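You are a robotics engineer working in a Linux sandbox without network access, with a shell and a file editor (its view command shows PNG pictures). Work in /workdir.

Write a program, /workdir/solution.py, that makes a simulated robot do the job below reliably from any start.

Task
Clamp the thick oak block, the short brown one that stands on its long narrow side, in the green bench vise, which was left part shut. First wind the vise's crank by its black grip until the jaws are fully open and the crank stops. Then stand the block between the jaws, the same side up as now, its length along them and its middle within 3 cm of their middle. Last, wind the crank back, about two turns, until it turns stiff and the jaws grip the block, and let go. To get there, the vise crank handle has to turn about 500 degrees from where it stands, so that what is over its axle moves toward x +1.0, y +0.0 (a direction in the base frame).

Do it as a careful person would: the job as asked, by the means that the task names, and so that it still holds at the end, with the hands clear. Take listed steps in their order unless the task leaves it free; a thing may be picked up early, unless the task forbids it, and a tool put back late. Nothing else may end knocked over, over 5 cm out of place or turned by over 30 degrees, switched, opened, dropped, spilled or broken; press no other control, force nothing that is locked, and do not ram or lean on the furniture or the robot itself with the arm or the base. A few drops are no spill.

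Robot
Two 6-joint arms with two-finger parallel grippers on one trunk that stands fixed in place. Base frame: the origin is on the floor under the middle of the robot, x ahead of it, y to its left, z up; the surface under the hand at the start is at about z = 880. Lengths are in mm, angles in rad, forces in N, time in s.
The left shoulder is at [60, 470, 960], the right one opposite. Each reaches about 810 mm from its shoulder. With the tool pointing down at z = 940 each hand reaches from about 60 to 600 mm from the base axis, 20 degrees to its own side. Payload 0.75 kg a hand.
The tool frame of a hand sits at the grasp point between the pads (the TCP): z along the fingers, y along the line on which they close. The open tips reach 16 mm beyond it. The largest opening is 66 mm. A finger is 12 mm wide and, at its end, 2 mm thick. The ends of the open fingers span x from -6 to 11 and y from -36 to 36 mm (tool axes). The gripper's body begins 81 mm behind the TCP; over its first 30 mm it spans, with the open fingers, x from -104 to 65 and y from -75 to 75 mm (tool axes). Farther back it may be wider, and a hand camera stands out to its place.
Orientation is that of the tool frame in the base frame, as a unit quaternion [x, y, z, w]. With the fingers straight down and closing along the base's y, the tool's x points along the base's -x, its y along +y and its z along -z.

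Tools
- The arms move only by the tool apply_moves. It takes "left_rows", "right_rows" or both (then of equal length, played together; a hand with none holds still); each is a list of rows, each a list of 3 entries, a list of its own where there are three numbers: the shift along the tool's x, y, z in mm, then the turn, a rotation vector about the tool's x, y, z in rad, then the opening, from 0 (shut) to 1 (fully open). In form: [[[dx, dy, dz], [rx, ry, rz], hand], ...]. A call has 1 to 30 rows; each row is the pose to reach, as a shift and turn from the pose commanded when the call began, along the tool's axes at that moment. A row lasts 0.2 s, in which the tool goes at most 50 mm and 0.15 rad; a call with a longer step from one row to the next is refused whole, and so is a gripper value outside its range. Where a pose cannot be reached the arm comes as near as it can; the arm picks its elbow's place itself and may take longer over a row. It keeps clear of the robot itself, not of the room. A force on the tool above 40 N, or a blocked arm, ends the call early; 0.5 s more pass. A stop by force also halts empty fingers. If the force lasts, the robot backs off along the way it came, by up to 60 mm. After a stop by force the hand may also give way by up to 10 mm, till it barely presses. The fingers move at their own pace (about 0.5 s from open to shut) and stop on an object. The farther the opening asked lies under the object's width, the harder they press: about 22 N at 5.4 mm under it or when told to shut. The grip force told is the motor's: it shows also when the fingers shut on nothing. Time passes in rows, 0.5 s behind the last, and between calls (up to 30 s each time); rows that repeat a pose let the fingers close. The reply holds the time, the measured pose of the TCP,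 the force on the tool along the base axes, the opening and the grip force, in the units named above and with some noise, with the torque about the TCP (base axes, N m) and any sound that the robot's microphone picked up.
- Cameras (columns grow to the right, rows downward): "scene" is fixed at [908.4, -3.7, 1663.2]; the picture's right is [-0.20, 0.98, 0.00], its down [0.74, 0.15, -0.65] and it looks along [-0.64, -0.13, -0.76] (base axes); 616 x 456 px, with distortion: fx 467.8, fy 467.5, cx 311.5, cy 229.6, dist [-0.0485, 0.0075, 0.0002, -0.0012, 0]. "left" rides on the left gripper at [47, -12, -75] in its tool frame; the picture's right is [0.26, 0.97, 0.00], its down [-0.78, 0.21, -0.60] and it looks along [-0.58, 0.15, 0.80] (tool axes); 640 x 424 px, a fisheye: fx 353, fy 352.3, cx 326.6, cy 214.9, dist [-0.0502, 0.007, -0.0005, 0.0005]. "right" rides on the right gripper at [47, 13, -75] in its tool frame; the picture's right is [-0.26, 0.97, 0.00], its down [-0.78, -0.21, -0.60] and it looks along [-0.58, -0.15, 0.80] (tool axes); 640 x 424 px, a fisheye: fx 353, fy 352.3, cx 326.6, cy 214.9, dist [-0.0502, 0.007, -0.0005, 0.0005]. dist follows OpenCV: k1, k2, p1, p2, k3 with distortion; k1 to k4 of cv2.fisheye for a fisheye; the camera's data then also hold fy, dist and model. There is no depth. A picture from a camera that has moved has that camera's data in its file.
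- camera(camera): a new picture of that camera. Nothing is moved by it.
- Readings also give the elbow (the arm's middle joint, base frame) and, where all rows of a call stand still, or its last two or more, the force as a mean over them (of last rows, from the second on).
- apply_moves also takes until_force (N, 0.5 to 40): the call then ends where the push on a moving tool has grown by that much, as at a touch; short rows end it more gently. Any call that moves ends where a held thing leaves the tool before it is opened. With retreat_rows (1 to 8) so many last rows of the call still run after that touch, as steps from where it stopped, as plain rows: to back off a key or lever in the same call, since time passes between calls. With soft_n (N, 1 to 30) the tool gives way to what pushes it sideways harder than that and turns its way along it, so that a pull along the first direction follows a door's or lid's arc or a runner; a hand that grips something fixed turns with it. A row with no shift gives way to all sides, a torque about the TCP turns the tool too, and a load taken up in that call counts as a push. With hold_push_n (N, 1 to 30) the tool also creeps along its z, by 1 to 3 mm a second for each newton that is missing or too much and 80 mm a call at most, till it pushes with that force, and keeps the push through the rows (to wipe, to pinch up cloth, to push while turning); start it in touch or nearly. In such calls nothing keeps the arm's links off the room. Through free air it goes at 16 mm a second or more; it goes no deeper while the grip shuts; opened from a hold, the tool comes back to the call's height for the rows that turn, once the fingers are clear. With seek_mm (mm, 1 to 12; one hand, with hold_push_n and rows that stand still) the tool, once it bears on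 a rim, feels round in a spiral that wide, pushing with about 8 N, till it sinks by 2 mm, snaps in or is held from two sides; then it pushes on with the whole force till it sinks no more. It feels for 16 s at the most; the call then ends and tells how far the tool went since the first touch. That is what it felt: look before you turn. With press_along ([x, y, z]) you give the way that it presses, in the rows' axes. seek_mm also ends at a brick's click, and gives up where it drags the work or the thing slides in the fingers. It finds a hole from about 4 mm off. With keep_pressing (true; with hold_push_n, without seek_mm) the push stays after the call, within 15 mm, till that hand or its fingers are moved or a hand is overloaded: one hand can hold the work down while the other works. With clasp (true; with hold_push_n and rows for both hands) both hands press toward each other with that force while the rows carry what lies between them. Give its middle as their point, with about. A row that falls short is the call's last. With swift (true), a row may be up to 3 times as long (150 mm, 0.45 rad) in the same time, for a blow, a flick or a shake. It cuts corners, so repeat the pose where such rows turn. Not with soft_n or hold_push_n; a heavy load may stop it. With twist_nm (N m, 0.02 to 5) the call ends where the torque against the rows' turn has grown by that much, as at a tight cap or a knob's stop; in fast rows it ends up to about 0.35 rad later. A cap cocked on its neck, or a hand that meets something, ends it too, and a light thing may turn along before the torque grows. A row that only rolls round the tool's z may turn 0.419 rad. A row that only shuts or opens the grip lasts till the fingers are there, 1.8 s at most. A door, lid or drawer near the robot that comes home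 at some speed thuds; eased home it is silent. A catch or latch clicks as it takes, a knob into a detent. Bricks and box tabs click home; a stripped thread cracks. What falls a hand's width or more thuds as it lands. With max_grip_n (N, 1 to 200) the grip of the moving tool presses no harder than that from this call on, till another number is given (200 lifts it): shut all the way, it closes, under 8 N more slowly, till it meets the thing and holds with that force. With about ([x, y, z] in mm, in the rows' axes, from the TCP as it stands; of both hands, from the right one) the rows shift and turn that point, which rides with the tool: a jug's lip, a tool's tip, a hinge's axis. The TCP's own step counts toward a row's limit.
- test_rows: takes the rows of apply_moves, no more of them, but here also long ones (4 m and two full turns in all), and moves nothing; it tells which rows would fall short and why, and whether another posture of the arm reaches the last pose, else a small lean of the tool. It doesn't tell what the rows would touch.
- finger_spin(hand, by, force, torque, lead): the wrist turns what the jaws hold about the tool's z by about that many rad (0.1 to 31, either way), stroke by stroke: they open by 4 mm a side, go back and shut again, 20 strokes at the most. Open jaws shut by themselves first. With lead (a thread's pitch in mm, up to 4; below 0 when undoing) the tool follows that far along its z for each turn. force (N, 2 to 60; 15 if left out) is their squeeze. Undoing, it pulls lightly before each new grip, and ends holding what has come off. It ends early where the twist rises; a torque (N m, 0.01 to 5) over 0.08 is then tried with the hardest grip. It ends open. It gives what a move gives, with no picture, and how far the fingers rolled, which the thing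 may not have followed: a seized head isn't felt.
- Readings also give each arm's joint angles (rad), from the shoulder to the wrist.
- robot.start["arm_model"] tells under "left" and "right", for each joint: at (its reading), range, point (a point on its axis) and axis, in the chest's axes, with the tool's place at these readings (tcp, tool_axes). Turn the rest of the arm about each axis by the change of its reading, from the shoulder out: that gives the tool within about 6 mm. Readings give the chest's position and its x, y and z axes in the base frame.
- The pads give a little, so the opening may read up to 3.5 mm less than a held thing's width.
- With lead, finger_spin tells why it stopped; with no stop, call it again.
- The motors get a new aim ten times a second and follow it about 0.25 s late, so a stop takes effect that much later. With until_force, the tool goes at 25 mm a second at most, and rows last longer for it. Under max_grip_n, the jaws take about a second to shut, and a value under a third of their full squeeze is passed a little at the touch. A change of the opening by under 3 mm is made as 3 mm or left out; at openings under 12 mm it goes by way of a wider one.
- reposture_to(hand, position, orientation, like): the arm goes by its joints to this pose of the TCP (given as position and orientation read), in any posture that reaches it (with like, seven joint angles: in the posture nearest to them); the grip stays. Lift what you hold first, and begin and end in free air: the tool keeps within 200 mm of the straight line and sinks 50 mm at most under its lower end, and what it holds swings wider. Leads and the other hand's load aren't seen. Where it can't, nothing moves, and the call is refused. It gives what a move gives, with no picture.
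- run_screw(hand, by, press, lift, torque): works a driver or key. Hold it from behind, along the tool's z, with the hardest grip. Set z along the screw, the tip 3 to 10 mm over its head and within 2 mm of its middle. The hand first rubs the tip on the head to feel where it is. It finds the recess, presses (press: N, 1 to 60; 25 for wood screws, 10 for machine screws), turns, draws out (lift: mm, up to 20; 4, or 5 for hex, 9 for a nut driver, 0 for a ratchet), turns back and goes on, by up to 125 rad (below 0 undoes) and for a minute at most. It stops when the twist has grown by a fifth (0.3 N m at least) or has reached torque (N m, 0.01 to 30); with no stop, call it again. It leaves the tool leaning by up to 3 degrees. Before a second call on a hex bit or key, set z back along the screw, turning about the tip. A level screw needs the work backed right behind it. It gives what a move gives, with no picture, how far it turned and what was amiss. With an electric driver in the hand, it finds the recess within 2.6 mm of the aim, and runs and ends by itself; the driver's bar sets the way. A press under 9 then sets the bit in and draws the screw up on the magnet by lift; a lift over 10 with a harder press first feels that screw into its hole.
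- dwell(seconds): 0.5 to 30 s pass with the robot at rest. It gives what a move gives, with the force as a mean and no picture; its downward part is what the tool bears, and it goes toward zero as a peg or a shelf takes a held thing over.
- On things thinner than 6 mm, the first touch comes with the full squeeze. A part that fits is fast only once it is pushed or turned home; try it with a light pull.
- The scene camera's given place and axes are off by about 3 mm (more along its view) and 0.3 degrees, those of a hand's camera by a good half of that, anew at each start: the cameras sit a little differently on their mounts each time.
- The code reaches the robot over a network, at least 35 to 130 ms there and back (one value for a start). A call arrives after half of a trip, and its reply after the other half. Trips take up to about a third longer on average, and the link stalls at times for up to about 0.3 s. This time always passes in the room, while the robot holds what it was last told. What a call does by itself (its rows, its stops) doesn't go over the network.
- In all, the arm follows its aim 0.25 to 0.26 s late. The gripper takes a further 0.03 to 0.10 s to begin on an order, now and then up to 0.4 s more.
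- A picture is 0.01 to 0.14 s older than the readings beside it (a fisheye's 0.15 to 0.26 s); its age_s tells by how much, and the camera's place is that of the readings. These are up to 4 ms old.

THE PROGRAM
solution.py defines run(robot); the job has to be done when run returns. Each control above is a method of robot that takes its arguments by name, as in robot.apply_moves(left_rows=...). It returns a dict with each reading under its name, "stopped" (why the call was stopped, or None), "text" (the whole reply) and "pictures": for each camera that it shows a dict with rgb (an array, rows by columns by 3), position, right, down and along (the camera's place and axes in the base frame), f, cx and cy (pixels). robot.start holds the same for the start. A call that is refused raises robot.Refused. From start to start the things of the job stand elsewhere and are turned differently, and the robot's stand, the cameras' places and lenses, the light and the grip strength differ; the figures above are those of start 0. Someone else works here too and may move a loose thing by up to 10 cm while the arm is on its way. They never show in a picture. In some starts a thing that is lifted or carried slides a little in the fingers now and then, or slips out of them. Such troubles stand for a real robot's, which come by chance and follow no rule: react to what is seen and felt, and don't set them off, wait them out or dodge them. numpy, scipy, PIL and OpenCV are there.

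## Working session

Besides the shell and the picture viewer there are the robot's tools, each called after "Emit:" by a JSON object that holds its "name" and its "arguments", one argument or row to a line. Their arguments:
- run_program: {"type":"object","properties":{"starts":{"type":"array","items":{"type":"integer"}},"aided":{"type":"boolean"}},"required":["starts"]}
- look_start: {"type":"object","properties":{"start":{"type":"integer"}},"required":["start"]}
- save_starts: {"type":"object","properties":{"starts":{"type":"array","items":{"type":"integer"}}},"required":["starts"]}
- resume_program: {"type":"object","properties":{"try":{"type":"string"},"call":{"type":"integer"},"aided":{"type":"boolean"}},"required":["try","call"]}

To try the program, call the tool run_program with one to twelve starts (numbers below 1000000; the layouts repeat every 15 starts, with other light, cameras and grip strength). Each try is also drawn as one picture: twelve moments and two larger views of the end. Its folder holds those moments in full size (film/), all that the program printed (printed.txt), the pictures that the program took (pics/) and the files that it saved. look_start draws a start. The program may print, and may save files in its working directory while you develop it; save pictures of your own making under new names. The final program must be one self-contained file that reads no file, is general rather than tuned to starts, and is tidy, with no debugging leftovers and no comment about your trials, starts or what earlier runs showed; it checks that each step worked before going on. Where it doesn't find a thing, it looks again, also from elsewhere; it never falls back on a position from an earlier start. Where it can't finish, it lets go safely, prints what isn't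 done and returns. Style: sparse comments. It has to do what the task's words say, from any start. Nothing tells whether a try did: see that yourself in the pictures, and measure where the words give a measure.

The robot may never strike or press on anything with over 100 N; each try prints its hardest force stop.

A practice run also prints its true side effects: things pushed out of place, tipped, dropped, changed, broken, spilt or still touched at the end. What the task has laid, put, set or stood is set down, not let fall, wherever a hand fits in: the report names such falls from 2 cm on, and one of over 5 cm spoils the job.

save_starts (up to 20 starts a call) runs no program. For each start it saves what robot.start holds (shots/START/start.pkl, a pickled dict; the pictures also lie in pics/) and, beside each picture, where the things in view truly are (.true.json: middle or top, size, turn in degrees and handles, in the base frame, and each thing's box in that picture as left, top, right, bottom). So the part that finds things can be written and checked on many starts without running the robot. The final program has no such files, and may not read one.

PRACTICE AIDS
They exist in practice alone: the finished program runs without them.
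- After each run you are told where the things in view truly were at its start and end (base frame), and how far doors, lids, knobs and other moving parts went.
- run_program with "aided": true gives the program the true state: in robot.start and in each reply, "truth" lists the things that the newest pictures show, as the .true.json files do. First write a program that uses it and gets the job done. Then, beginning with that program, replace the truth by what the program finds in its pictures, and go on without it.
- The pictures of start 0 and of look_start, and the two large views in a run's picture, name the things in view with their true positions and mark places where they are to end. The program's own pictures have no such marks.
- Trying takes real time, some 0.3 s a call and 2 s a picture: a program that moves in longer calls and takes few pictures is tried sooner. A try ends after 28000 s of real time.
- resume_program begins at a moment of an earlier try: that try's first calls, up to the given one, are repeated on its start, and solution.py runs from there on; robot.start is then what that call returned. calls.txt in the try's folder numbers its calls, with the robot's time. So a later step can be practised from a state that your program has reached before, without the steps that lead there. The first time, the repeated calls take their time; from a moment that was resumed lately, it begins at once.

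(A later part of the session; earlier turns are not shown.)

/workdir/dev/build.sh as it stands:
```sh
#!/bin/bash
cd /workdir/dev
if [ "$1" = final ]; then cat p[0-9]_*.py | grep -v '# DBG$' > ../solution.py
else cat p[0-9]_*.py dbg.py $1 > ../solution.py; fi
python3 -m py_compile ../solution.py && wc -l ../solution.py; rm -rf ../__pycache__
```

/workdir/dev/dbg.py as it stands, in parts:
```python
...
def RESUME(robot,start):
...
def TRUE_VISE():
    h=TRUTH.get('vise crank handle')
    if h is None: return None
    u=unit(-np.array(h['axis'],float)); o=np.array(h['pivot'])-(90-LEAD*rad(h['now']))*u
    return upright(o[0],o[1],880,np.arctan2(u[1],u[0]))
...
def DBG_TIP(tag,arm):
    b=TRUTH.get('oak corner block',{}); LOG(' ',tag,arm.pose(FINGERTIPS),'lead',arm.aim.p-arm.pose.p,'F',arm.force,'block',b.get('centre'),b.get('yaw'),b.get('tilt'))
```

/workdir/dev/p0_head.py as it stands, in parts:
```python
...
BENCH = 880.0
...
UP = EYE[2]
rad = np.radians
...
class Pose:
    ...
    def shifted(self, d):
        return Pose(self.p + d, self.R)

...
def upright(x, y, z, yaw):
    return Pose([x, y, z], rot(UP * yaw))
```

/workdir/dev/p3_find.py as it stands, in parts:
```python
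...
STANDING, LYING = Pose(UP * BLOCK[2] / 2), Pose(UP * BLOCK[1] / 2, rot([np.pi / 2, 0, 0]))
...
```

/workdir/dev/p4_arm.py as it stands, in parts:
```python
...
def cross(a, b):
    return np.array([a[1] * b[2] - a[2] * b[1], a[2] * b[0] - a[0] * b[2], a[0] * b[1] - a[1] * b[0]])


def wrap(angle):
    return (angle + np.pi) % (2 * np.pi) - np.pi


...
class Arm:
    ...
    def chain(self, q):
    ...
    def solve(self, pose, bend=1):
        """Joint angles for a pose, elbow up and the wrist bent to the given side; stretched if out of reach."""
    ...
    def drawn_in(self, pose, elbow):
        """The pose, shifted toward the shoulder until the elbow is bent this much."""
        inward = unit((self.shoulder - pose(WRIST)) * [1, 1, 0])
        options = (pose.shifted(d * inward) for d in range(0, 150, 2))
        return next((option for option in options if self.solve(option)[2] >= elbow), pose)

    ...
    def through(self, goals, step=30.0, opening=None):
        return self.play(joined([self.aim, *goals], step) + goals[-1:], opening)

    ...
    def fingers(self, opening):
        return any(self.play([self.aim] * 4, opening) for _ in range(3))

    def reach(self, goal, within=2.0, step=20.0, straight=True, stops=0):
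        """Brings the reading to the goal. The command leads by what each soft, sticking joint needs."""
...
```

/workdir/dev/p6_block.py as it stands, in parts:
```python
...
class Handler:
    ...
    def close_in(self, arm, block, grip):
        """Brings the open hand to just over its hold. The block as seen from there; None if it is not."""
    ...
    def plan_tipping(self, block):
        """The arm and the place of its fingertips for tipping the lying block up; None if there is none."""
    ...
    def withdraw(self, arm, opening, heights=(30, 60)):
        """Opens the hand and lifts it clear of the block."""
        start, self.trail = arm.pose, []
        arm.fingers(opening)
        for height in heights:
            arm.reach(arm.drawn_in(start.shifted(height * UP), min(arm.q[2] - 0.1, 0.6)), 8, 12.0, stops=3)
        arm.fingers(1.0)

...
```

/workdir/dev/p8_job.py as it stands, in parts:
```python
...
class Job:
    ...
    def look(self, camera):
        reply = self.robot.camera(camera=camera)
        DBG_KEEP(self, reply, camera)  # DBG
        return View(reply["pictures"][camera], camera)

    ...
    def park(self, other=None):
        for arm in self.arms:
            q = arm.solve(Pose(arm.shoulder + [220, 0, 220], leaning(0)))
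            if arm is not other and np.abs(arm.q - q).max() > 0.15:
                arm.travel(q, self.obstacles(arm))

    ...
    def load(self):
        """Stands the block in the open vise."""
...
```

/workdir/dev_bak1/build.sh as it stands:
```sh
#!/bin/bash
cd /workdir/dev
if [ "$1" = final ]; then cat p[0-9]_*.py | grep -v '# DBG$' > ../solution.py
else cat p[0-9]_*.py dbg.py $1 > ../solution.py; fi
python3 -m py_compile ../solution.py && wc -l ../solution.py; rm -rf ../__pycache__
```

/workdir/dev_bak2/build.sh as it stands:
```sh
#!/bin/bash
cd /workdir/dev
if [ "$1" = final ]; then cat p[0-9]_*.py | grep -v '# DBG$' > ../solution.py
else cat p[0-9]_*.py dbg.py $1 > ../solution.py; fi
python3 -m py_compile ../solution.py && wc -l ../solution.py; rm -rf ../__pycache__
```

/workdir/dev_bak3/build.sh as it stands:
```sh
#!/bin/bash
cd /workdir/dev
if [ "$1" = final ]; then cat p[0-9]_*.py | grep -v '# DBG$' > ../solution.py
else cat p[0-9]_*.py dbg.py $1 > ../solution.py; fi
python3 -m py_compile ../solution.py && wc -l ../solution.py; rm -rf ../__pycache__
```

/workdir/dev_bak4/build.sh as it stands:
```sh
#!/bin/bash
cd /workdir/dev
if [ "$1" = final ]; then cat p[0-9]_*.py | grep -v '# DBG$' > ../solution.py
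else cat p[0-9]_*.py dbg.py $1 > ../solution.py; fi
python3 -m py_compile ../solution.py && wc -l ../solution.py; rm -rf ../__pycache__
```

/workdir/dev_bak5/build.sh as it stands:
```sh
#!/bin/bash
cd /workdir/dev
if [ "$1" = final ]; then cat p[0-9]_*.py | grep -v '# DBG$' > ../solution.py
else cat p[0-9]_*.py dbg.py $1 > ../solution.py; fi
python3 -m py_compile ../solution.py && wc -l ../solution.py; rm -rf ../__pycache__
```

```bash
cd /workdir/runs/022_start44; grep -v 'cand' log.txt | cut -c1-190 | head -120
```

```text
plan merit,side,tilt,turn,lean,share,ease,gap 0.1 left 32 0 -40 180.0 0.25 26.99
  block 3 left s 51.4 m 0.52 c 1.67 n 129 wood 1.00 [632.4 344.3 889.3] [  30.3 -107.7 -106.9] true [640.0, 343.0, 899.0] 33.0
  block 4 left s 61.2 m 0.45 c 1.74 n 185 wood 1.00 [636.7 351.4 889.5] [  32.3 -104.7 -107. ] true [640.0, 343.0, 899.0] 33.0
  reach off left [2.1 2.1 3.1] lead [ -7.8  -1.9 -23. ]
  down [634.7 306.  918.5] lead [ -7.8  -1.9 -27.9] F [ 2.  -1.6 15.2] block [641.0, 344.0, 899.0] 33.0 90
  down [635.1 305.9 918.2] lead [ -8.1  -1.8 -32.6] F [ 5.  -6.4 22.3] block [641.0, 344.0, 899.0] 33.0 90
  down [635.3 306.1 918.2] lead [ -8.2  -2.  -37.5] F [ 7.9 -7.1 24.8] block [641.0, 344.0, 899.0] 33.0 90
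  down [636.1 305.7 918.4] lead [ -8.9  -1.7 -42.7] F [ 2.  -4.4 26.6] block [641.0, 344.0, 899.0] 33.0 90
  down [637.6 305.2 918.3] lead [-10.3  -1.2 -47.6] F [ 5.1 -6.5 29.9] block [642.0, 344.0, 900.0] 33.0 89
  down [638.8 303.8 918.4] lead [-11.3   0.2 -52.6] F [ 6.4 -6.7 31.1] block [642.0, 343.0, 902.0] 33.0 86
  draw [641.7 299.5 918.8] lead [-10.9  -0.6 -53. ] F [-22.2  10.3  22.1] block [644.0, 340.0, 907.0] 33.0 79
  draw [646.2 292.4 917.4] lead [-11.9   1.4 -51.6] F [-17.1   7.9  19.5] block [646.0, 338.0, 910.0] 33.0 74
  draw [644.1 284.1 896.9] lead [ -7.    4.7 -31.3] F [-10.6   5.1  11.8] block [642.0, 344.0, 899.0] 33.0 90
  draw [641.9 283.1 880.7] lead [ -2.1   0.9 -15.3] F [-25.7  12.4   6.3] block [642.0, 345.0, 899.0] 32.0 90
  draw [645.8 280.6 880.6] lead [ -2.8  -1.5 -15.2] F [-24.5  14.    6.5] block [642.0, 345.0, 899.0] 32.0 90
  draw [649.1 278.3 880.5] lead [ -2.7  -4.2 -15.1] F [-26.2  14.9   5.9] block [642.0, 345.0, 899.0] 32.0 90
  draw [652.5 274.4 880.4] lead [ -2.8  -5.3 -15. ] F [-24.8  17.1   3.9] block [642.0, 345.0, 899.0] 32.0 90
  draw [655.6 270.  880.4] lead [ -2.6  -5.8 -15. ] F [-26.   16.4   3.1] block [642.0, 345.0, 899.0] 32.0 90
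  off [666.3 252.1 906.1] lead [ 1.6  1.6 16.3] F [ 23.  -15.   -0.7] block [642.0, 345.0, 899.0] 32.0 90
  end [648.6 263.  993.1] lead [-1.7  1.8 11.1] F [10.4 -6.6 -1.3] block [642.0, 345.0, 899.0] 32.0 90
plan merit,side,tilt,turn,lean,share,ease,gap 0.09 left 0 -5 -40 0.0 0.25 24.27
  block 6 left s 84.8 m 0.63 c 1.87 n 169 wood 1.00 [636.1 349.  891.3] [  29.9 -107.3 -106.3] true [642.0, 345.0, 899.0] 32.0
  block 7 left s 41.9 m 0.61 c 1.05 n 87 wood 1.00 [638.8 353.6 892.5] [  31.6 -108.1 -104.5] true [642.0, 345.0, 899.0] 32.0
  down [661.5 326.  916.4] lead [ -3.2   0.7 -15.8] F [ 6.2 -4.3  8.6] block [642.0, 345.0, 899.0] 32.0 90
  down [662.4 326.3 916.6] lead [ -4.    0.4 -20.9] F [ 7.5 -5.7 12.2] block [642.0, 345.0, 899.0] 32.0 90
  down [663.6 326.1 916.7] lead [ -5.2   0.6 -25.9] F [ 1.  -2.1 13.8] block [642.0, 345.0, 899.0] 32.0 90
  down [664.9 325.9 917. ] lead [ -6.4   0.8 -31.1] F [-0.2 -2.3 16.6] block [642.0, 345.0, 899.0] 32.0 90
  down [666.6 325.9 916.4] lead [ -7.9   0.8 -35.4] F [ 5.6 -4.5 20.4] block [643.0, 345.0, 899.0] 32.0 90
  down [667.6 325.9 916.4] lead [ -8.8   0.8 -40.3] F [ 5.  -4.5 21.9] block [643.0, 345.0, 899.0] 32.0 90
  down [668.8 325.9 916.5] lead [ -9.9   0.8 -45.3] F [ 6.8 -7.3 24.9] block [643.0, 345.0, 899.0] 32.0 90
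  draw [670.7 325.1 916.6] lead [ -8.5  -3.4 -45.5] F [-23.3   9.6  16.8] block [643.0, 345.0, 899.0] 32.0 90
  draw [675.3 319.1 916.7] lead [ -9.7  -2.4 -45.5] F [-18.6   9.2  16.7] block [645.0, 341.0, 906.0] 32.0 80
  draw [676.7 313.  908.5] lead [ -8.   -1.4 -37.5] F [-19.2   8.3  12.7] block [644.0, 344.0, 899.0] 32.0 90
  draw [679.5 304.5 901.1] lead [ -7.6   2.1 -30.2] F [-3.5  0.1 13.3] block [644.0, 344.0, 899.0] 32.0 90
  draw [681.2 299.7 896.7] lead [ -5.9   1.9 -25.9] F [-17.2   7.8   9.2] block [644.0, 344.0, 899.0] 32.0 90
  draw [682.3 295.7 891.5] lead [ -3.9   1.  -20.8] F [-22.7   9.5   5.9] block [644.0, 344.0, 899.0] 32.0 90
  draw [682.5 293.1 879. ] lead [-1.1 -1.3 -8.5] F [-24.1  12.4  -1.1] block [643.0, 345.0, 899.0] 32.0 90
  draw [685.6 288.1 878.7] lead [-0.9 -1.3 -8.2] F [-24.9  13.1   1.5] block [643.0, 345.0, 899.0] 32.0 90
  off [698.3 268.7 907.3] lead [-1.3 -0.4 -7.1] F [-29.2  15.5  -2.9] block [643.0, 345.0, 899.0] 32.0 90
  end [686.6 274.8 987.2] lead [-3.7  0.4 21.2] F [ 4.5 -3.1 -5.7] block [643.0, 345.0, 899.0] 32.0 90
plan merit,side,tilt,turn,lean,share,ease,gap 0.1 left 0 -5 -40 180.0 0.25 34.45
  block 9 left s 52.5 m 0.55 c 1.59 n 123 wood 1.00 [636.8 343.1 893.9] [  28.7 -109.  -107.6] true [643.0, 345.0, 899.0] 32.0
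  block 10 left s 46.9 m 0.48 c 1.18 n 131 wood 1.00 [639.8 349.6 892.1] [  31.1 -107.2 -105.7] true [643.0, 345.0, 899.0] 32.0
  down [661.9 320.9 917.8] lead [ -4.1   1.9 -17.6] F [ 6.3 -4.6  9.3] block [643.0, 345.0, 899.0] 32.0 90
  down [663.  321.2 917.6] lead [ -5.1   1.6 -22.3] F [ 8.8 -6.1 15.4] block [643.0, 345.0, 899.0] 32.0 90
  down [664.2 321.1 917.6] lead [ -6.2   1.7 -27.3] F [ 5.7 -5.2 16.5] block [643.0, 345.0, 899.0] 32.0 90
  down [665.7 321.3 917.7] lead [ -7.5   1.5 -32.3] F [ 5.4 -4.2 18.4] block [643.0, 345.0, 899.0] 32.0 90
  down [666.6 320.9 917.6] lead [ -8.3   1.9 -37.2] F [ 2.3 -3.  18.7] block [643.0, 345.0, 899.0] 32.0 90
  down [667.9 320.2 917.7] lead [ -9.5   2.6 -42.2] F [ 6.3 -4.6 23.3] block [644.0, 344.0, 901.0] 32.0 88
  draw [670.6 316.4 918.1] lead [ -8.9   1.2 -42.5] F [-20.1   8.5  15.4] block [645.0, 342.0, 905.0] 32.0 81
  draw [672.5 309.4 906.9] lead [ -7.7   3.2 -31.5] F [-16.    6.4  10.9] block [644.0, 345.0, 899.0] 32.0 90
  draw [673.1 304.  901.1] lead [ -5.3   3.5 -25.8] F [-14.9   5.9   9.5] block [644.0, 345.0, 899.0] 32.0 90
  draw [674.8 299.  894.8] lead [ -3.9   3.5 -19.6] F [-18.6   8.5   5.1] block [644.0, 345.0, 899.0] 32.0 90
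  draw [677.  295.6 889.1] lead [ -3.    1.9 -13.9] F [-21.4   9.8   2.1] block [644.0, 345.0, 899.0] 32.0 90
  draw [679.6 293.2 883.1] lead [-2.5 -0.6 -8. ] F [-23.7  12.1  -1.1] block [644.0, 345.0, 899.0] 32.0 90
  draw [683.6 288.8 882.6] lead [-3.3 -1.3 -7.5] F [-24.6  14.2  -0.9] block [644.0, 345.0, 899.0] 32.0 90
  draw [687.2 284.  883.4] lead [-3.7 -1.5 -8.3] F [-22.1  11.4   0.3] block [644.0, 345.0, 899.0] 32.0 90
  off [699.9 264.2 908. ] lead [-3.5 -0.6 -3. ] F [ 4.3 -2.7  1.4] block [644.0, 345.0, 899.0] 32.0 90
left REPLY ['left hand out of reach, approached as far as the arm can: row 1 (row 1: the arm is stretched; short by 5.0 mm and 0.017 rad)']
  reach off left [-16.7   8.2 -29.5] lead [ 0.4 -1.1 35.5]
  reach off left [ -1.    2.1 -11.1] lead [-3.5  3.5 33.2]
  end [676.5 277.8 977.7] lead [-2.9  3.  32.2] F [ 6.5 -3.3 -5.6] block [644.0, 345.0, 899.0] 32.0 90
plan merit,side,tilt,turn,lean,share,ease,gap 0.09 left 0 -5 -40 0.0 0.25 24.27
  block 12 left s 72.7 m 0.68 c 1.20 n 131 wood 1.00 [638.  349.2 891.7] [  29.7 -107.4 -107.2] true [644.0, 345.0, 899.0] 32.0
  block 13 left s 44.0 m 0.62 c 1.08 n 89 wood 1.00 [640.  353.3 892. ] [  31.6 -108.6 -105.7] true [644.0, 345.0, 899.0] 32.0
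  down [661.1 324.6 916.9] lead [-2.4  0.9  2.1] F [ 2.4 -1.7  6. ] block [644.0, 345.0, 899.0] 32.0 90
  down [662.1 324.6 916.7] lead [-3.4  0.8 -2.7] F [ 3.8 -3.4 10.4] block [644.0, 345.0, 899.0] 32.0 90
  down [663.5 325.  916.8] lead [-4.6  0.5 -7.6] F [ 7.7 -6.  14.6] block [644.0, 345.0, 899.0] 32.0 90
  down [664.3 325.2 916.6] lead [ -5.4   0.3 -12.4] F [ 6.8 -4.3 15. ] block [644.0, 345.0, 899.0] 32.0 90
  down [665.1 324.8 916.9] lead [ -6.1   0.7 -17.6] F [ 4.6 -3.4 17.3] block [644.0, 345.0, 899.0] 32.0 90
  down [666.5 324.9 916.5] lead [ -7.4   0.5 -22.1] F [ 3.7 -3.7 19.7] block [644.0, 345.0, 899.0] 32.0 90
  draw [668.9 323.9 916.8] lead [ -6.5  -3.4 -22.4] F [-20.9   9.2  13.3] block [644.0, 345.0, 899.0] 32.0 90
  draw [672.8 319.4 916.8] lead [ -7.1  -3.9 -22.4] F [-18.6  10.3  13.2] block [645.0, 343.0, 903.0] 32.0 84
  draw [674.3 310.9 909.4] lead [ -5.4  -0.6 -15.1] F [-16.8   8.2   9.4] block [645.0, 343.0, 899.0] 32.0 90
  draw [675.8 303.7 903. ] lead [-3.8  1.6 -8.8] F [-16.9   8.6   6.1] block [645.0, 343.0, 899.0] 32.0 90
  draw [677.9 298.9 898.1] lead [-2.7  1.4 -4.1] F [-18.5  10.2   4.1] block [645.0, 343.0, 899.0] 32.0 90
  draw [680.4 294.7 893.4] lead [-2.   0.7  0.6] F [-19.7  10.3   1.5] block [645.0, 343.0, 899.0] 32.0 90
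  draw [682.3 291.6 887.4] lead [-0.7 -1.2  6.5] F [-23.1  13.2  -0.1] block [645.0, 343.0, 899.0] 32.0 90
  draw [686.7 286.5 888. ] lead [-1.8 -1.2  5.9] F [-24.9  12.3  -1. ] block [645.0, 343.0, 899.0] 32.0 90
  off [697.  266.5 915.9] lead [-1.5  0.3  7.7] F [-29.9  16.7  -3.4] block [645.0, 343.0, 899.0] 32.0 90
  end [682.2 275.1 997.7] lead [-2.8  2.1 32.8] F [17.7 -7.9 -1.1] block [645.0, 343.0, 899.0] 32.0 90
plan merit,side,tilt,turn,lean,share,ease,gap 0.1 left 32 0 -40 180.0 0.26 27.83
  block 15 left s 53.2 m 0.52 c 1.69 n 135 wood 1.00 [637.5 344.7 889.1] [  29.6 -108.4 -107.5] true [645.0, 343.0, 899.0] 32.0
  block 16 left s 61.1 m 0.44 c 1.67 n 190 wood 1.00 [641.5 351.2 890.3] [  31.3 -105.5 -107.5] true [645.0, 343.0, 899.0] 32.0
  reach off left [0.9 2.5 2.2] lead [-10.1  -0.3 -15.3]
  down [637.2 306.1 918.5] lead [ -9.9  -0.2 -20.3] F [13.1 -5.  16.4] block [645.0, 344.0, 899.0] 32.0 90
  down [637.5 306.1 918.4] lead [-10.1  -0.2 -25.1] F [13.7 -7.8 20.8] block [645.0, 344.0, 899.0] 32.0 90
  down [637.7 306.3 918.2] lead [-10.2  -0.3 -29.9] F [10.4 -8.4 26.1] block [645.0, 344.0, 899.0] 32.0 90
  down [637.8 306.4 918.3] lead [-10.2  -0.4 -34.9] F [11.9 -8.7 29. ] block [645.0, 344.0, 899.0] 32.0 90
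  down [637.9 306.4 918.2] lead [-10.3  -0.4 -39.8] F [ 9.1 -8.7 31.3] block [645.0, 344.0, 899.0] 32.0 90
  down [639.  306.1 918. ] lead [-11.2  -0.1 -44.5] F [ 7.2 -8.3 35.3] block [645.0, 343.0, 899.0] 32.0 90
  draw [641.2 304.  918.8] lead [-10.2  -3.2 -45.4] F [-26.9  12.5  25.2] block [646.0, 343.0, 901.0] 32.0 87
  draw [645.7 295.9 918.8] lead [-11.4  -0.3 -45.3] F [-18.6  11.1  22.3] block [649.0, 337.0, 911.0] 32.0 73
  draw [640.2 287.2 880.5] lead [-3.6  3.4 -7.4] F [ 3.7 -0.2  7.4] block [645.0, 347.0, 899.0] 27.0 90
  draw [640.5 286.8 880.5] lead [-0.9 -1.1 -7.5] F [-26.1  12.9   7.8] block [645.0, 347.0, 899.0] 27.0 90
  draw [644.  283.9 880.6] lead [-1.3 -3.2 -7.6] F [-25.3  13.6   8.7] block [645.0, 347.0, 899.0] 27.0 90
  draw [647.3 280.5 880.5] lead [-1.5 -4.9 -7.5] F [-24.7  15.1   8.4] block [645.0, 347.0, 899.0] 27.0 90
  draw [651.7 275.8 880.3] lead [-2.7 -5.3 -7.3] F [-25.6  15.    7.1] block [645.0, 347.0, 899.0] 27.0 90
  draw [654.9 271.4 880.4] lead [-2.7 -5.9 -7.4] F [-27.7  17.5   6.9] block [645.0, 347.0, 899.0] 27.0 90
  off [667.2 252.  915.2] lead [ 0.1  2.  32.3] F [ 26.8 -16.9  -0.7] block [645.0, 347.0, 899.0] 27.0 90
  end [644.7 265.5 997. ] lead [-2.8  1.4 29.3] F [-0.5  1.6 -6.9] block [645.0, 347.0, 899.0] 27.0 90
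plan merit,side,tilt,turn,lean,share,ease,gap 0.17 left 16 5 -40 180.0 0.27 34.45
  block 18 left s 50.0 m 0.51 c 1.73 n 130 wood 1.00 [637.6 349.  888.6] [  25.4 -111.4 -110.7] true [645.0, 347.0, 899.0] 27.0
  block 19 left s 55.2 m 0.47 c 1.57 n 159 wood 1.00 [640.8 353.2 890.8] [  27.1 -110.3 -109.6] true [645.0, 347.0, 899.0] 27.0
  down [644.7 315.7 918.4] lead [-5.8 -7.8 -8.1] F [ 6.  -0.1 12. ] block [645.0, 347.0, 899.0] 27.0 90
  down [645.  315.7 918.2] lead [ -6.1  -7.7 -12.9] F [ 9.4 -2.8 16.5] block [645.0, 347.0, 899.0] 27.0 90
  down [646.4 314.1 918.1] lead [ -7.3  -6.2 -17.7] F [11.9 -3.7 18.9] block [645.0, 347.0, 900.0] 27.0 88
  down [647.2 312.5 918.3] lead [ -7.9  -4.7 -22.9] F [ 9.3 -4.6 21.2] block [646.0, 346.0, 902.0] 27.0 86
  down [648.3 311.1 918.8] lead [ -8.9  -3.3 -28.3] F [ 6.4 -1.9 22.8] block [646.0, 345.0, 904.0] 27.0 83
  down [649.7 308.3 918.5] lead [-10.1  -0.6 -33. ] F [ 7.5 -4.2 25.3] block [647.0, 343.0, 907.0] 27.0 78
  draw [652.9 301.6 917.7] lead [-10.5   0.7 -32.1] F [-15.2   8.2  17.5] block [649.0, 339.0, 912.0] 27.0 71
  draw [648.8 291.2 893.5] lead [-4.3  5.7 -8.2] F [-13.    6.7   6.7] block [646.0, 346.0, 899.0] 26.0 90
  draw [647.6 288.8 880.7] lead [-0.8  2.9  4.4] F [-22.2  12.8   0.7] block [646.0, 347.0, 899.0] 25.0 90
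  draw [650.  287.2 880.7] lead [-0.6 -0.8  4.4] F [-22.3  13.1   0.4] block [646.0, 347.0, 899.0] 25.0 90
  draw [653.1 282.4 880.6] lead [-1.  -1.4  4.5] F [-24.4  13.1   0.4] block [646.0, 347.0, 899.0] 25.0 90
  draw [656.4 276.5 880.5] lead [-1.6 -0.8  4.6] F [-23.6  14.1  -0.1] block [646.0, 347.0, 899.0] 25.0 90
  draw [659.4 272.3 880.6] lead [-1.9 -2.   4.5] F [-23.8  15.6   0.5] block [646.0, 347.0, 899.0] 25.0 90
  draw [661.5 267.4 880.5] lead [-1.3 -2.4  4.6] F [-25.7  15.9   0.7] block [646.0, 347.0, 899.0] 25.0 90
  off [671.1 244.8 912.8] lead [-2.8  0.4  1.7] F [-5.2  3.9  2.4] block [646.0, 347.0, 899.0] 25.0 90
  reach off left [ -7.9   5.  -28.6] lead [-0.  -1.4 31.6]
```

View /workdir/runs/022_start44/film.png

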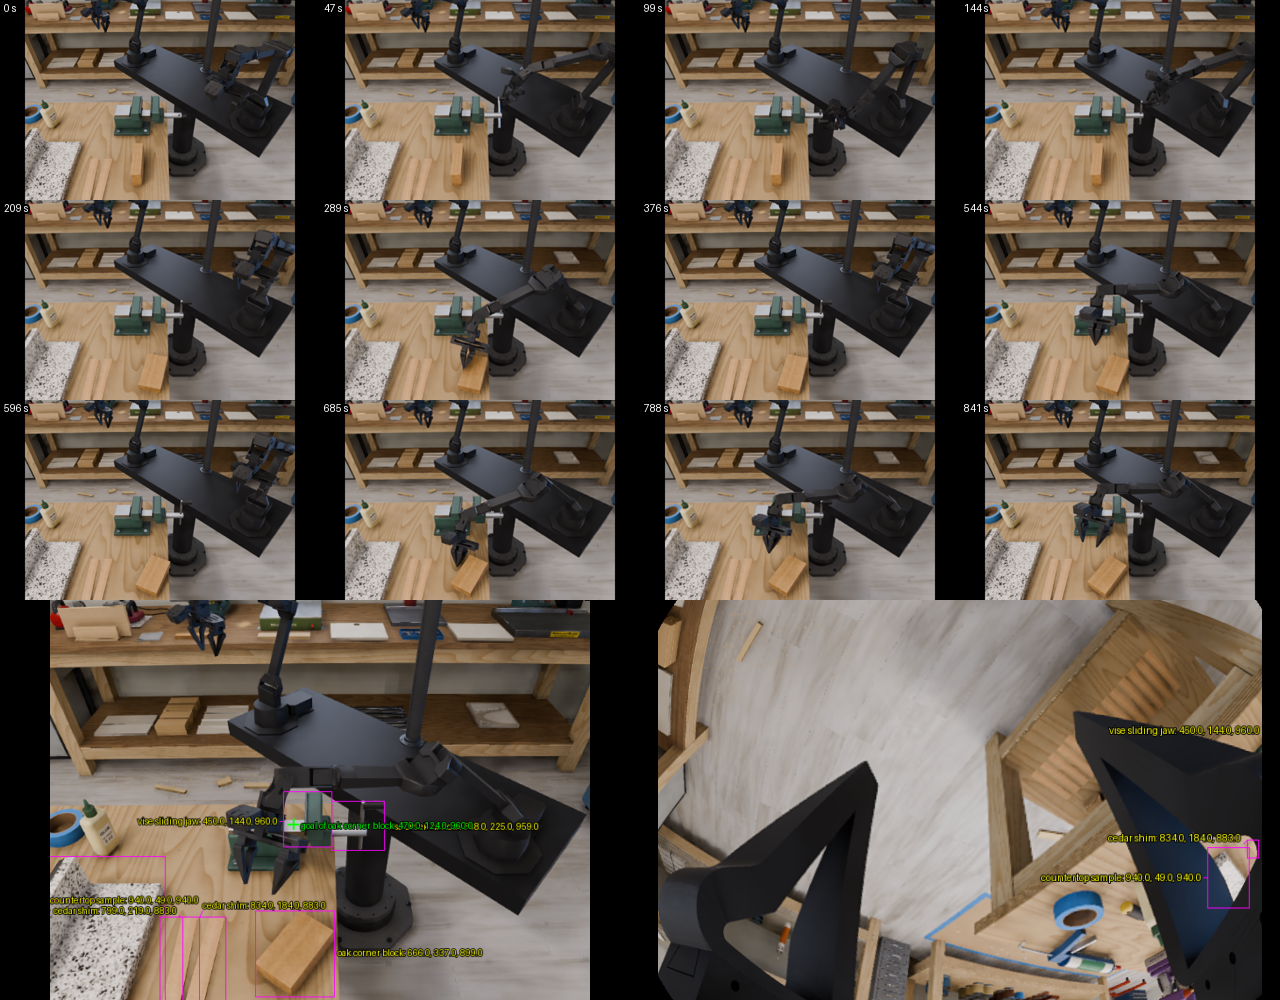

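```bash
cd /workdir/dev; cat > x8.py <<'E'
def run(robot):
    job=RESUME(robot,44); job.look('scene'); job.vise=TRUE_VISE(); job.angle=rad(2); h=job.handler
    arm=job.arms[0]; h.left_at=np.array([643,305,1010.]); h.withdraw(arm,1.0)
    for d,press in ((13,24),(18,28)):
        job.park(); job.look('scene'); b=TRUTH['oak corner block']
        if b['tilt']<45: break
        block=upright(*b['centre'][:2],BENCH,rad(b['yaw']+180))*LYING; out=-block.R[:,2]
        _,grip=h.plan_tipping(block); grip=grip.shifted([0,0,d-7])
        seen=h.close_in(arm,block,grip)
        arm.fingers(0.0); arm.reach((seen*grip).shifted(9*UP),3,10.0,stops=1); DBG_TIP('above',arm); job.look('left')
        rest,free=arm.force[2],arm.aim
        while arm.aim.p[2]>free.p[2]-press:
            before=arm.pose.p[2]; arm.through([arm.aim.shifted(-5*UP)])
            free=arm.aim if before-arm.pose.p[2]>2 else free
            DBG_TIP('down',arm)
        job.look('left'); start=arm.pose
        for k in range(20):
            if (arm.pose.p-start.p)@out>45 or arm.pose.p[2]<start.p[2]-28: break
            arm.through([arm.aim.shifted(4*out)]); DBG_TIP('draw',arm); job.look('left')
        arm.reach(arm.drawn_in(arm.pose.shifted(22*out+30*UP),0.28),8,12.0,stops=2); h.withdraw(arm,0.0,(35,80)); DBG_TIP('end',arm)
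E
./build.sh x8.py
```

```text
1562 ../solution.py
```

Emit:
{"name": "resume_program", "arguments": {
  "try": "016_start44",
  "call": 103,
  "aided": true
}}

```text
start 44: the program ran to its end; ended at 304 s after 101 calls; force stops 0; side effects: vise block tipped; picture: runs/023_start44/film.png
truly, at the start (base frame, mm): vise crank handle middle [366.0, 211.0, 925.0], turned to 500.0 degrees (shut 0.0, open 2880.0); oak corner block middle [668.0, 282.0, 922.0], turned 45.0 degrees; vise jaws top [476.0, 118.0, 960.0], turned -135.0 degrees; vise sliding jaw middle [456.0, 138.0, 960.0], slid to 8.3 (shut 0.0, open 48.0)
truly, at the end (base frame, mm): vise crank handle middle [368.0, 225.0, 959.0], turned to 1.8 degrees (shut 0.0, open 2880.0); oak corner block middle [723.0, 320.0, 899.0], turned -20.0 degrees; vise jaws top [470.0, 124.0, 960.0], turned -135.0 degrees; cedar shim middle [799.0, 219.0, 883.0], turned 43.0 degrees; cedar shim middle [834.0, 184.0, 883.0], turned 48.0 degrees; vise sliding jaw middle [450.0, 144.0, 960.0], slid to 0.0 (shut 0.0, open 48.0); countertop sample middle [940.0, 49.0, 940.0], turned -135.0 degrees
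truly, parts that move: vise crank handle turns from 0 (shut) to 2880 (open) degrees: 500 at the start, 1.8 to 500 on the way, 1.8 at the end; vise sliding jaw slides from 0 (shut) to 48 (open) mm: 8.3 at the start, 0 to 8.3 on the way, 0 at the end
```

```bash
cd /workdir/runs/023_start44; cut -c1-150 log.txt; ls k* | tr '\n' ' '
```

```text
SOUND heard: thud
  reach off left [-3.1  2.  11.7] lead [  4.9  -4.6 -22.8]
plan merit,side,tilt,turn,lean,share,ease,gap 0.08 left 16 0 -40 180.0 0.2 26.34
  block 3 left s 44.2 m 0.53 c 1.89 n 109 wood 1.00 [700.6 274.4 886.5] [   1.2 -125.4 -124. ] true [708.0, 274.0, 899.0] 2.0
  reach off left [-1.2  2.4 74.3] lead [  1.2  -2.4 -42.3]
  block 4 left s 24.3 m 0.44 c 1.18 n 77 wood 1.00 [701.4 277.7 886.2] [   2.4 -125.3 -123.6] true [708.0, 274.0, 899.0] 2.0
  reach off left [-1.5 -1.1 95.5] lead [  0.4  -2.  -39.2]
  above [ 687.3  245.9 1011. ] lead [  0.4  -2.  -39.2] F [ 5.3 -2.3  6.1] block [708.0, 274.0, 899.0] 2.0 90
  down [ 687.6  245.7 1007.1] lead [  0.1  -1.8 -40.3] F [ 6.7 -2.4  6.8] block [708.0, 274.0, 899.0] 2.0 90
  down [ 687.6  245.2 1002.4] lead [  0.1  -1.3 -40.6] F [ 6.3 -2.3  7.5] block [708.0, 274.0, 899.0] 2.0 90
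  down [687.1 245.6 995.2] lead [  0.5  -1.7 -38.4] F [ 8.3 -4.1  6.4] block [708.0, 274.0, 899.0] 2.0 90
  down [687.7 245.1 991.7] lead [  0.   -1.2 -39.9] F [ 6.4 -2.5  6.2] block [708.0, 274.0, 899.0] 2.0 90
  down [687.7 245.1 986.4] lead [  0.   -1.2 -39.6] F [ 6.2 -3.3  6.8] block [708.0, 274.0, 899.0] 2.0 90
  down [688.2 245.3 984.7] lead [ -0.5  -1.4 -42.9] F [ 3.9 -1.6  6. ] block [708.0, 274.0, 899.0] 2.0 90
  down [688.8 244.9 979.1] lead [ -1.1  -1.  -42.3] F [ 3.3 -1.3  6.6] block [708.0, 274.0, 899.0] 2.0 90
  down [689.2 244.6 974.5] lead [ -1.5  -0.7 -42.7] F [ 3.2 -2.4  6.4] block [708.0, 274.0, 899.0] 2.0 90
  down [688.9 244.8 969.3] lead [ -1.2  -0.9 -42.5] F [ 2.8 -3.1  6.7] block [708.0, 274.0, 899.0] 2.0 90
  down [689.1 244.9 965.3] lead [ -1.4  -1.  -43.5] F [ 3.2 -0.4  7.7] block [708.0, 274.0, 899.0] 2.0 90
  down [689.4 244.8 960.9] lead [ -1.7  -0.9 -44.1] F [ 3.1 -1.6  5.9] block [708.0, 274.0, 899.0] 2.0 90
  down [689.7 244.7 956.1] lead [ -2.   -0.8 -44.3] F [ 2.1 -1.2  6. ] block [708.0, 274.0, 899.0] 2.0 90
  down [690.2 244.6 949.9] lead [ -2.5  -0.7 -43.1] F [ 3.7 -1.4  6.6] block [708.0, 274.0, 899.0] 2.0 90
  down [690.2 244.4 945.6] lead [ -2.5  -0.5 -43.8] F [ 2.6 -2.2  5.8] block [708.0, 274.0, 899.0] 2.0 90
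  down [690.5 244.5 940.5] lead [ -2.8  -0.6 -43.7] F [ 3.  -2.1  5.7] block [708.0, 274.0, 899.0] 2.0 90
  down [690.4 244.4 935.3] lead [ -2.7  -0.5 -43.5] F [ 2.8 -1.7  6.7] block [708.0, 274.0, 899.0] 2.0 90
  down [691.4 243.9 930.4] lead [ -3.7  -0.  -43.6] F [ 2.1 -2.   6.2] block [708.0, 274.0, 899.0] 2.0 90
  down [690.8 244.3 924.5] lead [ -3.1  -0.4 -42.7] F [-1.4  1.7  3.9] block [708.0, 274.0, 899.0] 2.0 90
  down [691.  244.5 920.2] lead [ -3.3  -0.6 -43.4] F [ 4.4 -1.5  5.8] block [708.0, 274.0, 899.0] 2.0 90
  down [691.9 243.8 917.2] lead [ -4.1   0.1 -45.3] F [ 8.6 -3.6  8.2] block [708.0, 274.0, 899.0] 2.0 90
  down [692.6 243.7 917.1] lead [ -4.8   0.2 -50.2] F [ 4.7 -2.6  9.7] block [708.0, 274.0, 899.0] 2.0 90
  down [694.1 243.  917.2] lead [ -6.1   0.8 -55.2] F [ 1.5 -1.1 10.7] block [708.0, 274.0, 899.0] 2.0 90
  down [695.3 242.9 917. ] lead [ -7.2   0.9 -59.9] F [ 6.1 -4.1 14.3] block [708.0, 274.0, 899.0] 2.0 90
  down [696.7 242.  917.3] lead [ -8.5   1.8 -65.1] F [ 6.5 -3.3 15.1] block [708.0, 274.0, 899.0] 2.0 90
  down [698.5 241.3 917.4] lead [-10.1   2.4 -70.1] F [ 1.1 -1.1 15.2] block [708.0, 274.0, 899.0] 2.0 90
  draw [696.9 237.2 910. ] lead [ -8.6   2.5 -62.8] F [-11.1   6.3   9.4] block [708.0, 277.0, 899.0] 1.0 90
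  draw [694.9 231.1 902.9] lead [ -6.5   4.6 -55.8] F [-13.7   5.9   8.2] block [708.0, 277.0, 899.0] 1.0 90
  draw [693.7 227.8 898.6] lead [ -5.3   4.  -51.6] F [-18.7   9.3   4.4] block [708.0, 277.0, 899.0] 1.0 90
  draw [693.1 224.4 894.4] lead [ -4.7   3.4 -47.5] F [-18.7   9.2   3.8] block [708.0, 277.0, 899.0] 1.0 90
  draw [693.3 222.  891.3] lead [ -4.8   1.9 -44.4] F [-22.   11.5   2. ] block [708.0, 277.0, 899.0] 1.0 90
  draw [693.5 220.6 888.9] lead [ -5.   -0.6 -42.1] F [-23.   11.7   0. ] block [708.0, 277.0, 899.0] 1.0 90
  draw [693.5 217.5 887.1] lead [ -4.9  -1.6 -40.3] F [-22.2  12.7   0.6] block [708.0, 277.0, 899.0] 1.0 90
  reach off left [ -0.8  22.  -30. ] lead [ -4.9  -1.6 -40.3]
  reach off left [  0.1  -0.2 -34.9] lead [ -5.   -1.4 -40.4]
  reach off left [  0.1  -0.2 -79.9] lead [ -5.   -1.4 -40.4]
  end [692.6 212.5 888.3] lead [ -3.9   3.4 -41.5] F [ 1.5 -2.4  4. ] block [713.0, 293.0, 899.0] -8.0 90
plan merit,side,tilt,turn,lean,share,ease,gap 0.3 left 0 15 -40 180.0 0.26 26.1
  block 15 left s 46.2 m 0.47 c 1.94 n 134 wood 1.00 [704.2 296.8 885.5] [ 10.3 126.4 122.7] true [713.0, 293.0, 899.0] -9.0
  reach off left [-3.6  1.6 74.3] lead [  3.6  -1.6 -42.4]
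  block 16 left s 14.7 m 0.38 c 0.70 n 56 wood 1.00 [707.6 296.5 887.4] [  9.  126.  122.7] true [713.0, 293.0, 899.0] -9.0
  reach off left [-6.3  2.8 91.9] lead [  3.2  -2.3 -37.6]
  above [ 699.5  275.  1008.2] lead [  3.2  -2.3 -37.6] F [ 7.8 -3.3  5.5] block [713.0, 293.0, 899.0] -9.0 90
  down [ 700.   274.6 1006.8] lead [  2.7  -2.  -41.2] F [0.2 0.5 4.1] block [713.0, 293.0, 899.0] -9.0 90
  down [ 701.1  273.9 1003.9] lead [  1.7  -1.3 -43.2] F [ 3.4 -1.5  6.8] block [713.0, 293.0, 899.0] -9.0 90
  down [701.  275.1 997. ] lead [  1.7  -2.5 -41.4] F [ 4.9 -3.2  6.1] block [713.0, 293.0, 899.0] -9.0 90
  down [701.2 275.2 992.8] lead [  1.5  -2.6 -42.2] F [ 4.9 -2.7  6.8] block [713.0, 293.0, 899.0] -9.0 90
  down [701.4 275.3 988.2] lead [  1.3  -2.7 -42.5] F [ 4.5 -1.5  5.8] block [713.0, 293.0, 899.0] -9.0 90
  down [701.3 275.  984.4] lead [  1.4  -2.4 -43.7] F [ 3.6 -2.5  5.6] block [713.0, 293.0, 899.0] -9.0 90
  down [702.4 274.8 981.7] lead [  0.4  -2.2 -46. ] F [ 3.  -2.6  6.7] block [713.0, 293.0, 899.0] -9.0 90
  down [701.9 275.  975.7] lead [  0.9  -2.4 -45. ] F [ 2.1 -2.3  6.7] block [713.0, 293.0, 899.0] -9.0 90
  down [703.3 274.6 969.8] lead [ -0.5  -2.  -44.1] F [ 2.3 -1.5  6.2] block [713.0, 293.0, 899.0] -9.0 90
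  down [703.7 274.8 965.8] lead [ -0.9  -2.1 -45.1] F [ 3.7 -1.8  5.5] block [713.0, 293.0, 899.0] -9.0 90
  down [703.5 275.  960.8] lead [ -0.7  -2.3 -45.1] F [ 3.5 -1.   6.9] block [713.0, 293.0, 899.0] -9.0 90
  down [703.1 274.6 956.5] lead [ -0.4  -1.9 -45.8] F [ 3.5 -0.6  7.2] block [713.0, 293.0, 899.0] -9.0 90
  down [703.2 274.2 949.9] lead [ -0.5  -1.6 -44.2] F [-0.5  0.3  5.4] block [713.0, 293.0, 899.0] -9.0 90
  down [703.8 274.2 945.9] lead [ -1.1  -1.5 -45.2] F [ 3.4 -2.2  6. ] block [713.0, 293.0, 899.0] -9.0 90
  down [703.8 273.8 939.8] lead [ -1.1  -1.2 -44.1] F [ 4.9 -3.1  6.8] block [713.0, 293.0, 899.0] -9.0 90
  down [704.2 273.7 936.2] lead [ -1.4  -1.1 -45.5] F [ 3.5 -1.3  6.3] block [713.0, 293.0, 899.0] -9.0 90
  down [704.3 273.5 931.6] lead [ -1.5  -0.9 -45.9] F [ 3.8 -1.3  6.4] block [713.0, 293.0, 899.0] -9.0 90
  down [705.2 272.9 925. ] lead [ -2.4  -0.3 -44.3] F [ 3.5 -2.3  5.9] block [713.0, 293.0, 899.0] -9.0 90
  down [705.7 272.7 919.6] lead [ -3.   -0.1 -43.9] F [-0.2 -0.3  5.5] block [713.0, 293.0, 899.0] -9.0 90
  down [706.5 272.4 917.3] lead [ -3.7   0.2 -46.6] F [ 2.5 -2.2  6.8] block [713.0, 293.0, 899.0] -9.0 90
  down [708.5 272.  917.2] lead [ -5.6   0.6 -51.4] F [ 0.4 -0.7  8.2] block [713.0, 293.0, 899.0] -9.0 90
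  down [710.  271.5 917.2] lead [ -6.9   1.  -56.3] F [ 9.  -5.3 12.1] block [713.0, 293.0, 899.0] -9.0 90
  down [711.2 271.4 917.3] lead [ -8.    1.1 -61.3] F [ 7.9 -3.8 13.2] block [713.0, 293.0, 899.0] -9.0 90
  down [712.5 271.9 917.2] lead [ -9.2   0.6 -66.1] F [11.4 -5.8 14.9] block [713.0, 293.0, 899.0] -9.0 90
  down [713.7 271.9 917. ] lead [-10.3   0.5 -70.9] F [ 8.5 -4.  16.3] block [713.0, 293.0, 899.0] -9.0 90
  down [714.6 271.5 917. ] lead [-11.1   0.9 -75.8] F [-2.8  1.8 15.9] block [713.0, 293.0, 899.0] -9.0 90
  draw [715.3 268.5 917.3] lead [-12.4  -0.1 -76.1] F [-15.    9.4  14.6] block [713.0, 293.0, 899.0] -9.0 90
  draw [714.6 264.4 917.3] lead [-12.4   0.1 -76.1] F [-15.9   8.9  12.9] block [713.0, 293.0, 899.0] -9.0 90
  draw [708.  252.6 895.5] lead [ -6.8   7.9 -54.6] F [-3.4  0.1  6.1] block [714.0, 295.0, 899.0] -9.0 90
  draw [706.1 253.6 887.3] lead [ -5.8   3.2 -46.6] F [-12.3   6.2   3.5] block [715.0, 298.0, 899.0] -10.0 90
  reach off left [  3.4  21.7 -30. ] lead [ -5.8   3.2 -46.6]
  reach off left [  0.   -0.1 -35.2] lead [ -5.8   3.3 -46.4]
  reach off left [  0.   -0.1 -80.2] lead [ -5.8   3.3 -46.4]
  end [705.7 252.8 887. ] lead [ -5.4   4.  -46.3] F [-13.2   5.4   5.3] block [723.0, 320.0, 899.0] -20.0 90
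k001_scene.pkl k002_scene.pkl k003_left.pkl k004_left.pkl k005_left.pkl k006_left.pkl k007_left.pkl k008_left.pkl k009_left.pkl k010_left.pkl k011_left.pkl k012_left.pkl k013_left.pkl k014_scene.pkl k015_left.pkl k016_left.pkl k017_left.pkl k018_left.pkl k019_left.pkl k020_left.pkl k021_left.pkl k022_left.pkl 
```

```bash
cd /workdir/dev; cat > t31.py <<'E'
from dv import *
class Rb: pass
np.set_printoptions(precision=2,linewidth=200)
for run in ('022_start44','020_start3','016_start40','016_start42','016_start47'):
    s=int(run.split('start')[1]); st,T=load(s if s<40 or s==44 else s%15); rb=Rb(); rb.start=st; j=Job(rb)
    R=pickle.load(open('/workdir/runs/%s/rec.pkl'%run,'rb'))
    for arm in j.arms:
        D=[];Tq=[]
        for r in R:
            if r['side']!=arm.side or r['stopped']: continue
            pose,pts,ax=arm.chain(r['q']); F=np.array(r['f']); M=np.array(r['t'])
            tau=np.array([a@(np.cross(pose.p-p,F)/1000+M) for a,p in zip(ax,pts)])
            D.append(wrap(r['qa']-arm.solve(Pose(*r['pose']),np.sign(r['q'][4])))); Tq.append(-tau)
        if len(D)<20: continue
        D=np.array(D);Tq=np.array(Tq); ok=(np.abs(D)<0.3).all(1); D=D[ok];Tq=Tq[ok]
        fit=[np.polyfit(D[:,k],Tq[:,k],1) for k in range(6)]
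        print(run,arm.side,len(D),'k',np.array([f[0] for f in fit]),'r',np.array([np.corrcoef(D[:,k],Tq[:,k])[0,1] for k in range(6)]),'p80 tau',np.percentile(np.abs(Tq),70,axis=0))
E
OMP_NUM_THREADS=1 python3 t31.py; sed -n '103,135p' ../runs/022_start44/calls.txt | tr '\n' ';'
```

```text
022_start44 left 397 k [137.6  127.3   17.76  64.62  28.46   0.03] r [0.34 0.61 0.18 0.79 0.21 0.01] p80 tau [2.48 4.83 5.42 0.8  3.77 0.04]
020_start3 right 25 k [132.83 227.77 372.7   80.38  19.11   5.57] r [0.92 0.95 0.93 0.96 0.21 0.61] p80 tau [ 1.39 12.37  8.4   1.35  0.78  0.1 ]
016_start40 left 191 k [350.86 154.88 254.05  59.38  16.2    6.56] r [0.72 0.87 0.89 0.48 0.08 0.55] p80 tau [2.97 3.2  2.96 1.19 2.23 0.12]
016_start40 right 43 k [ 49.4  112.62 107.08  11.02  63.06   0.65] r [0.19 0.71 0.32 0.13 0.22 0.06] p80 tau [1.52 3.43 3.87 0.48 2.56 0.06]
016_start42 left 201 k [296.7  155.03 207.14   3.84  26.05   2.  ] r [0.62 0.85 0.84 0.05 0.11 0.27] p80 tau [2.78 3.53 2.62 0.94 2.32 0.08]
016_start42 right 54 k [ -66.34   48.08  378.31   -5.8  -196.99   -0.43] r [-0.21  0.36  0.8  -0.07 -0.42 -0.06] p80 tau [1.1  2.64 4.45 0.48 3.23 0.04]
016_start47 left 203 k [242.3  170.51 223.96  51.5    9.71   5.79] r [0.66 0.95 0.86 0.47 0.04 0.5 ] p80 tau [2.57 3.41 2.69 1.06 2.08 0.11]
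016_start47 right 60 k [-29.63  83.07 215.85 -23.83 -54.36   0.1 ] r [-0.11  0.57  0.6  -0.2  -0.16  0.01] p80 tau [1.45 2.9  3.94 0.69 2.28 0.08]
103 195.7 s apply_moves;104 195.8 s camera;105 197.6 s apply_moves;106 199.2 s apply_moves;107 200.7 s apply_moves;108 202.1 s apply_moves;109 205.9 s apply_moves;110 209.3 s apply_moves;111 209.4 s camera;112 218.0 s apply_moves;113 218.1 s camera;114 220.7 s apply_moves;115 222.4 s apply_moves;116 222.5 s camera;117 225.1 s apply_moves;118 226.5 s apply_moves;119 227.4 s apply_moves;120 228.4 s apply_moves;121 229.3 s apply_moves;122 230.3 s apply_moves;123 231.3 s apply_moves;124 232.2 s apply_moves;125 233.2 s apply_moves;126 234.2 s apply_moves;127 235.1 s apply_moves;128 236.1 s apply_moves;129 237.0 s apply_moves;130 238.0 s apply_moves;131 238.9 s apply_moves;132 239.9 s apply_moves;133 240.9 s apply_moves;134 241.8 s apply_moves;135 242.8 s apply_moves;
```

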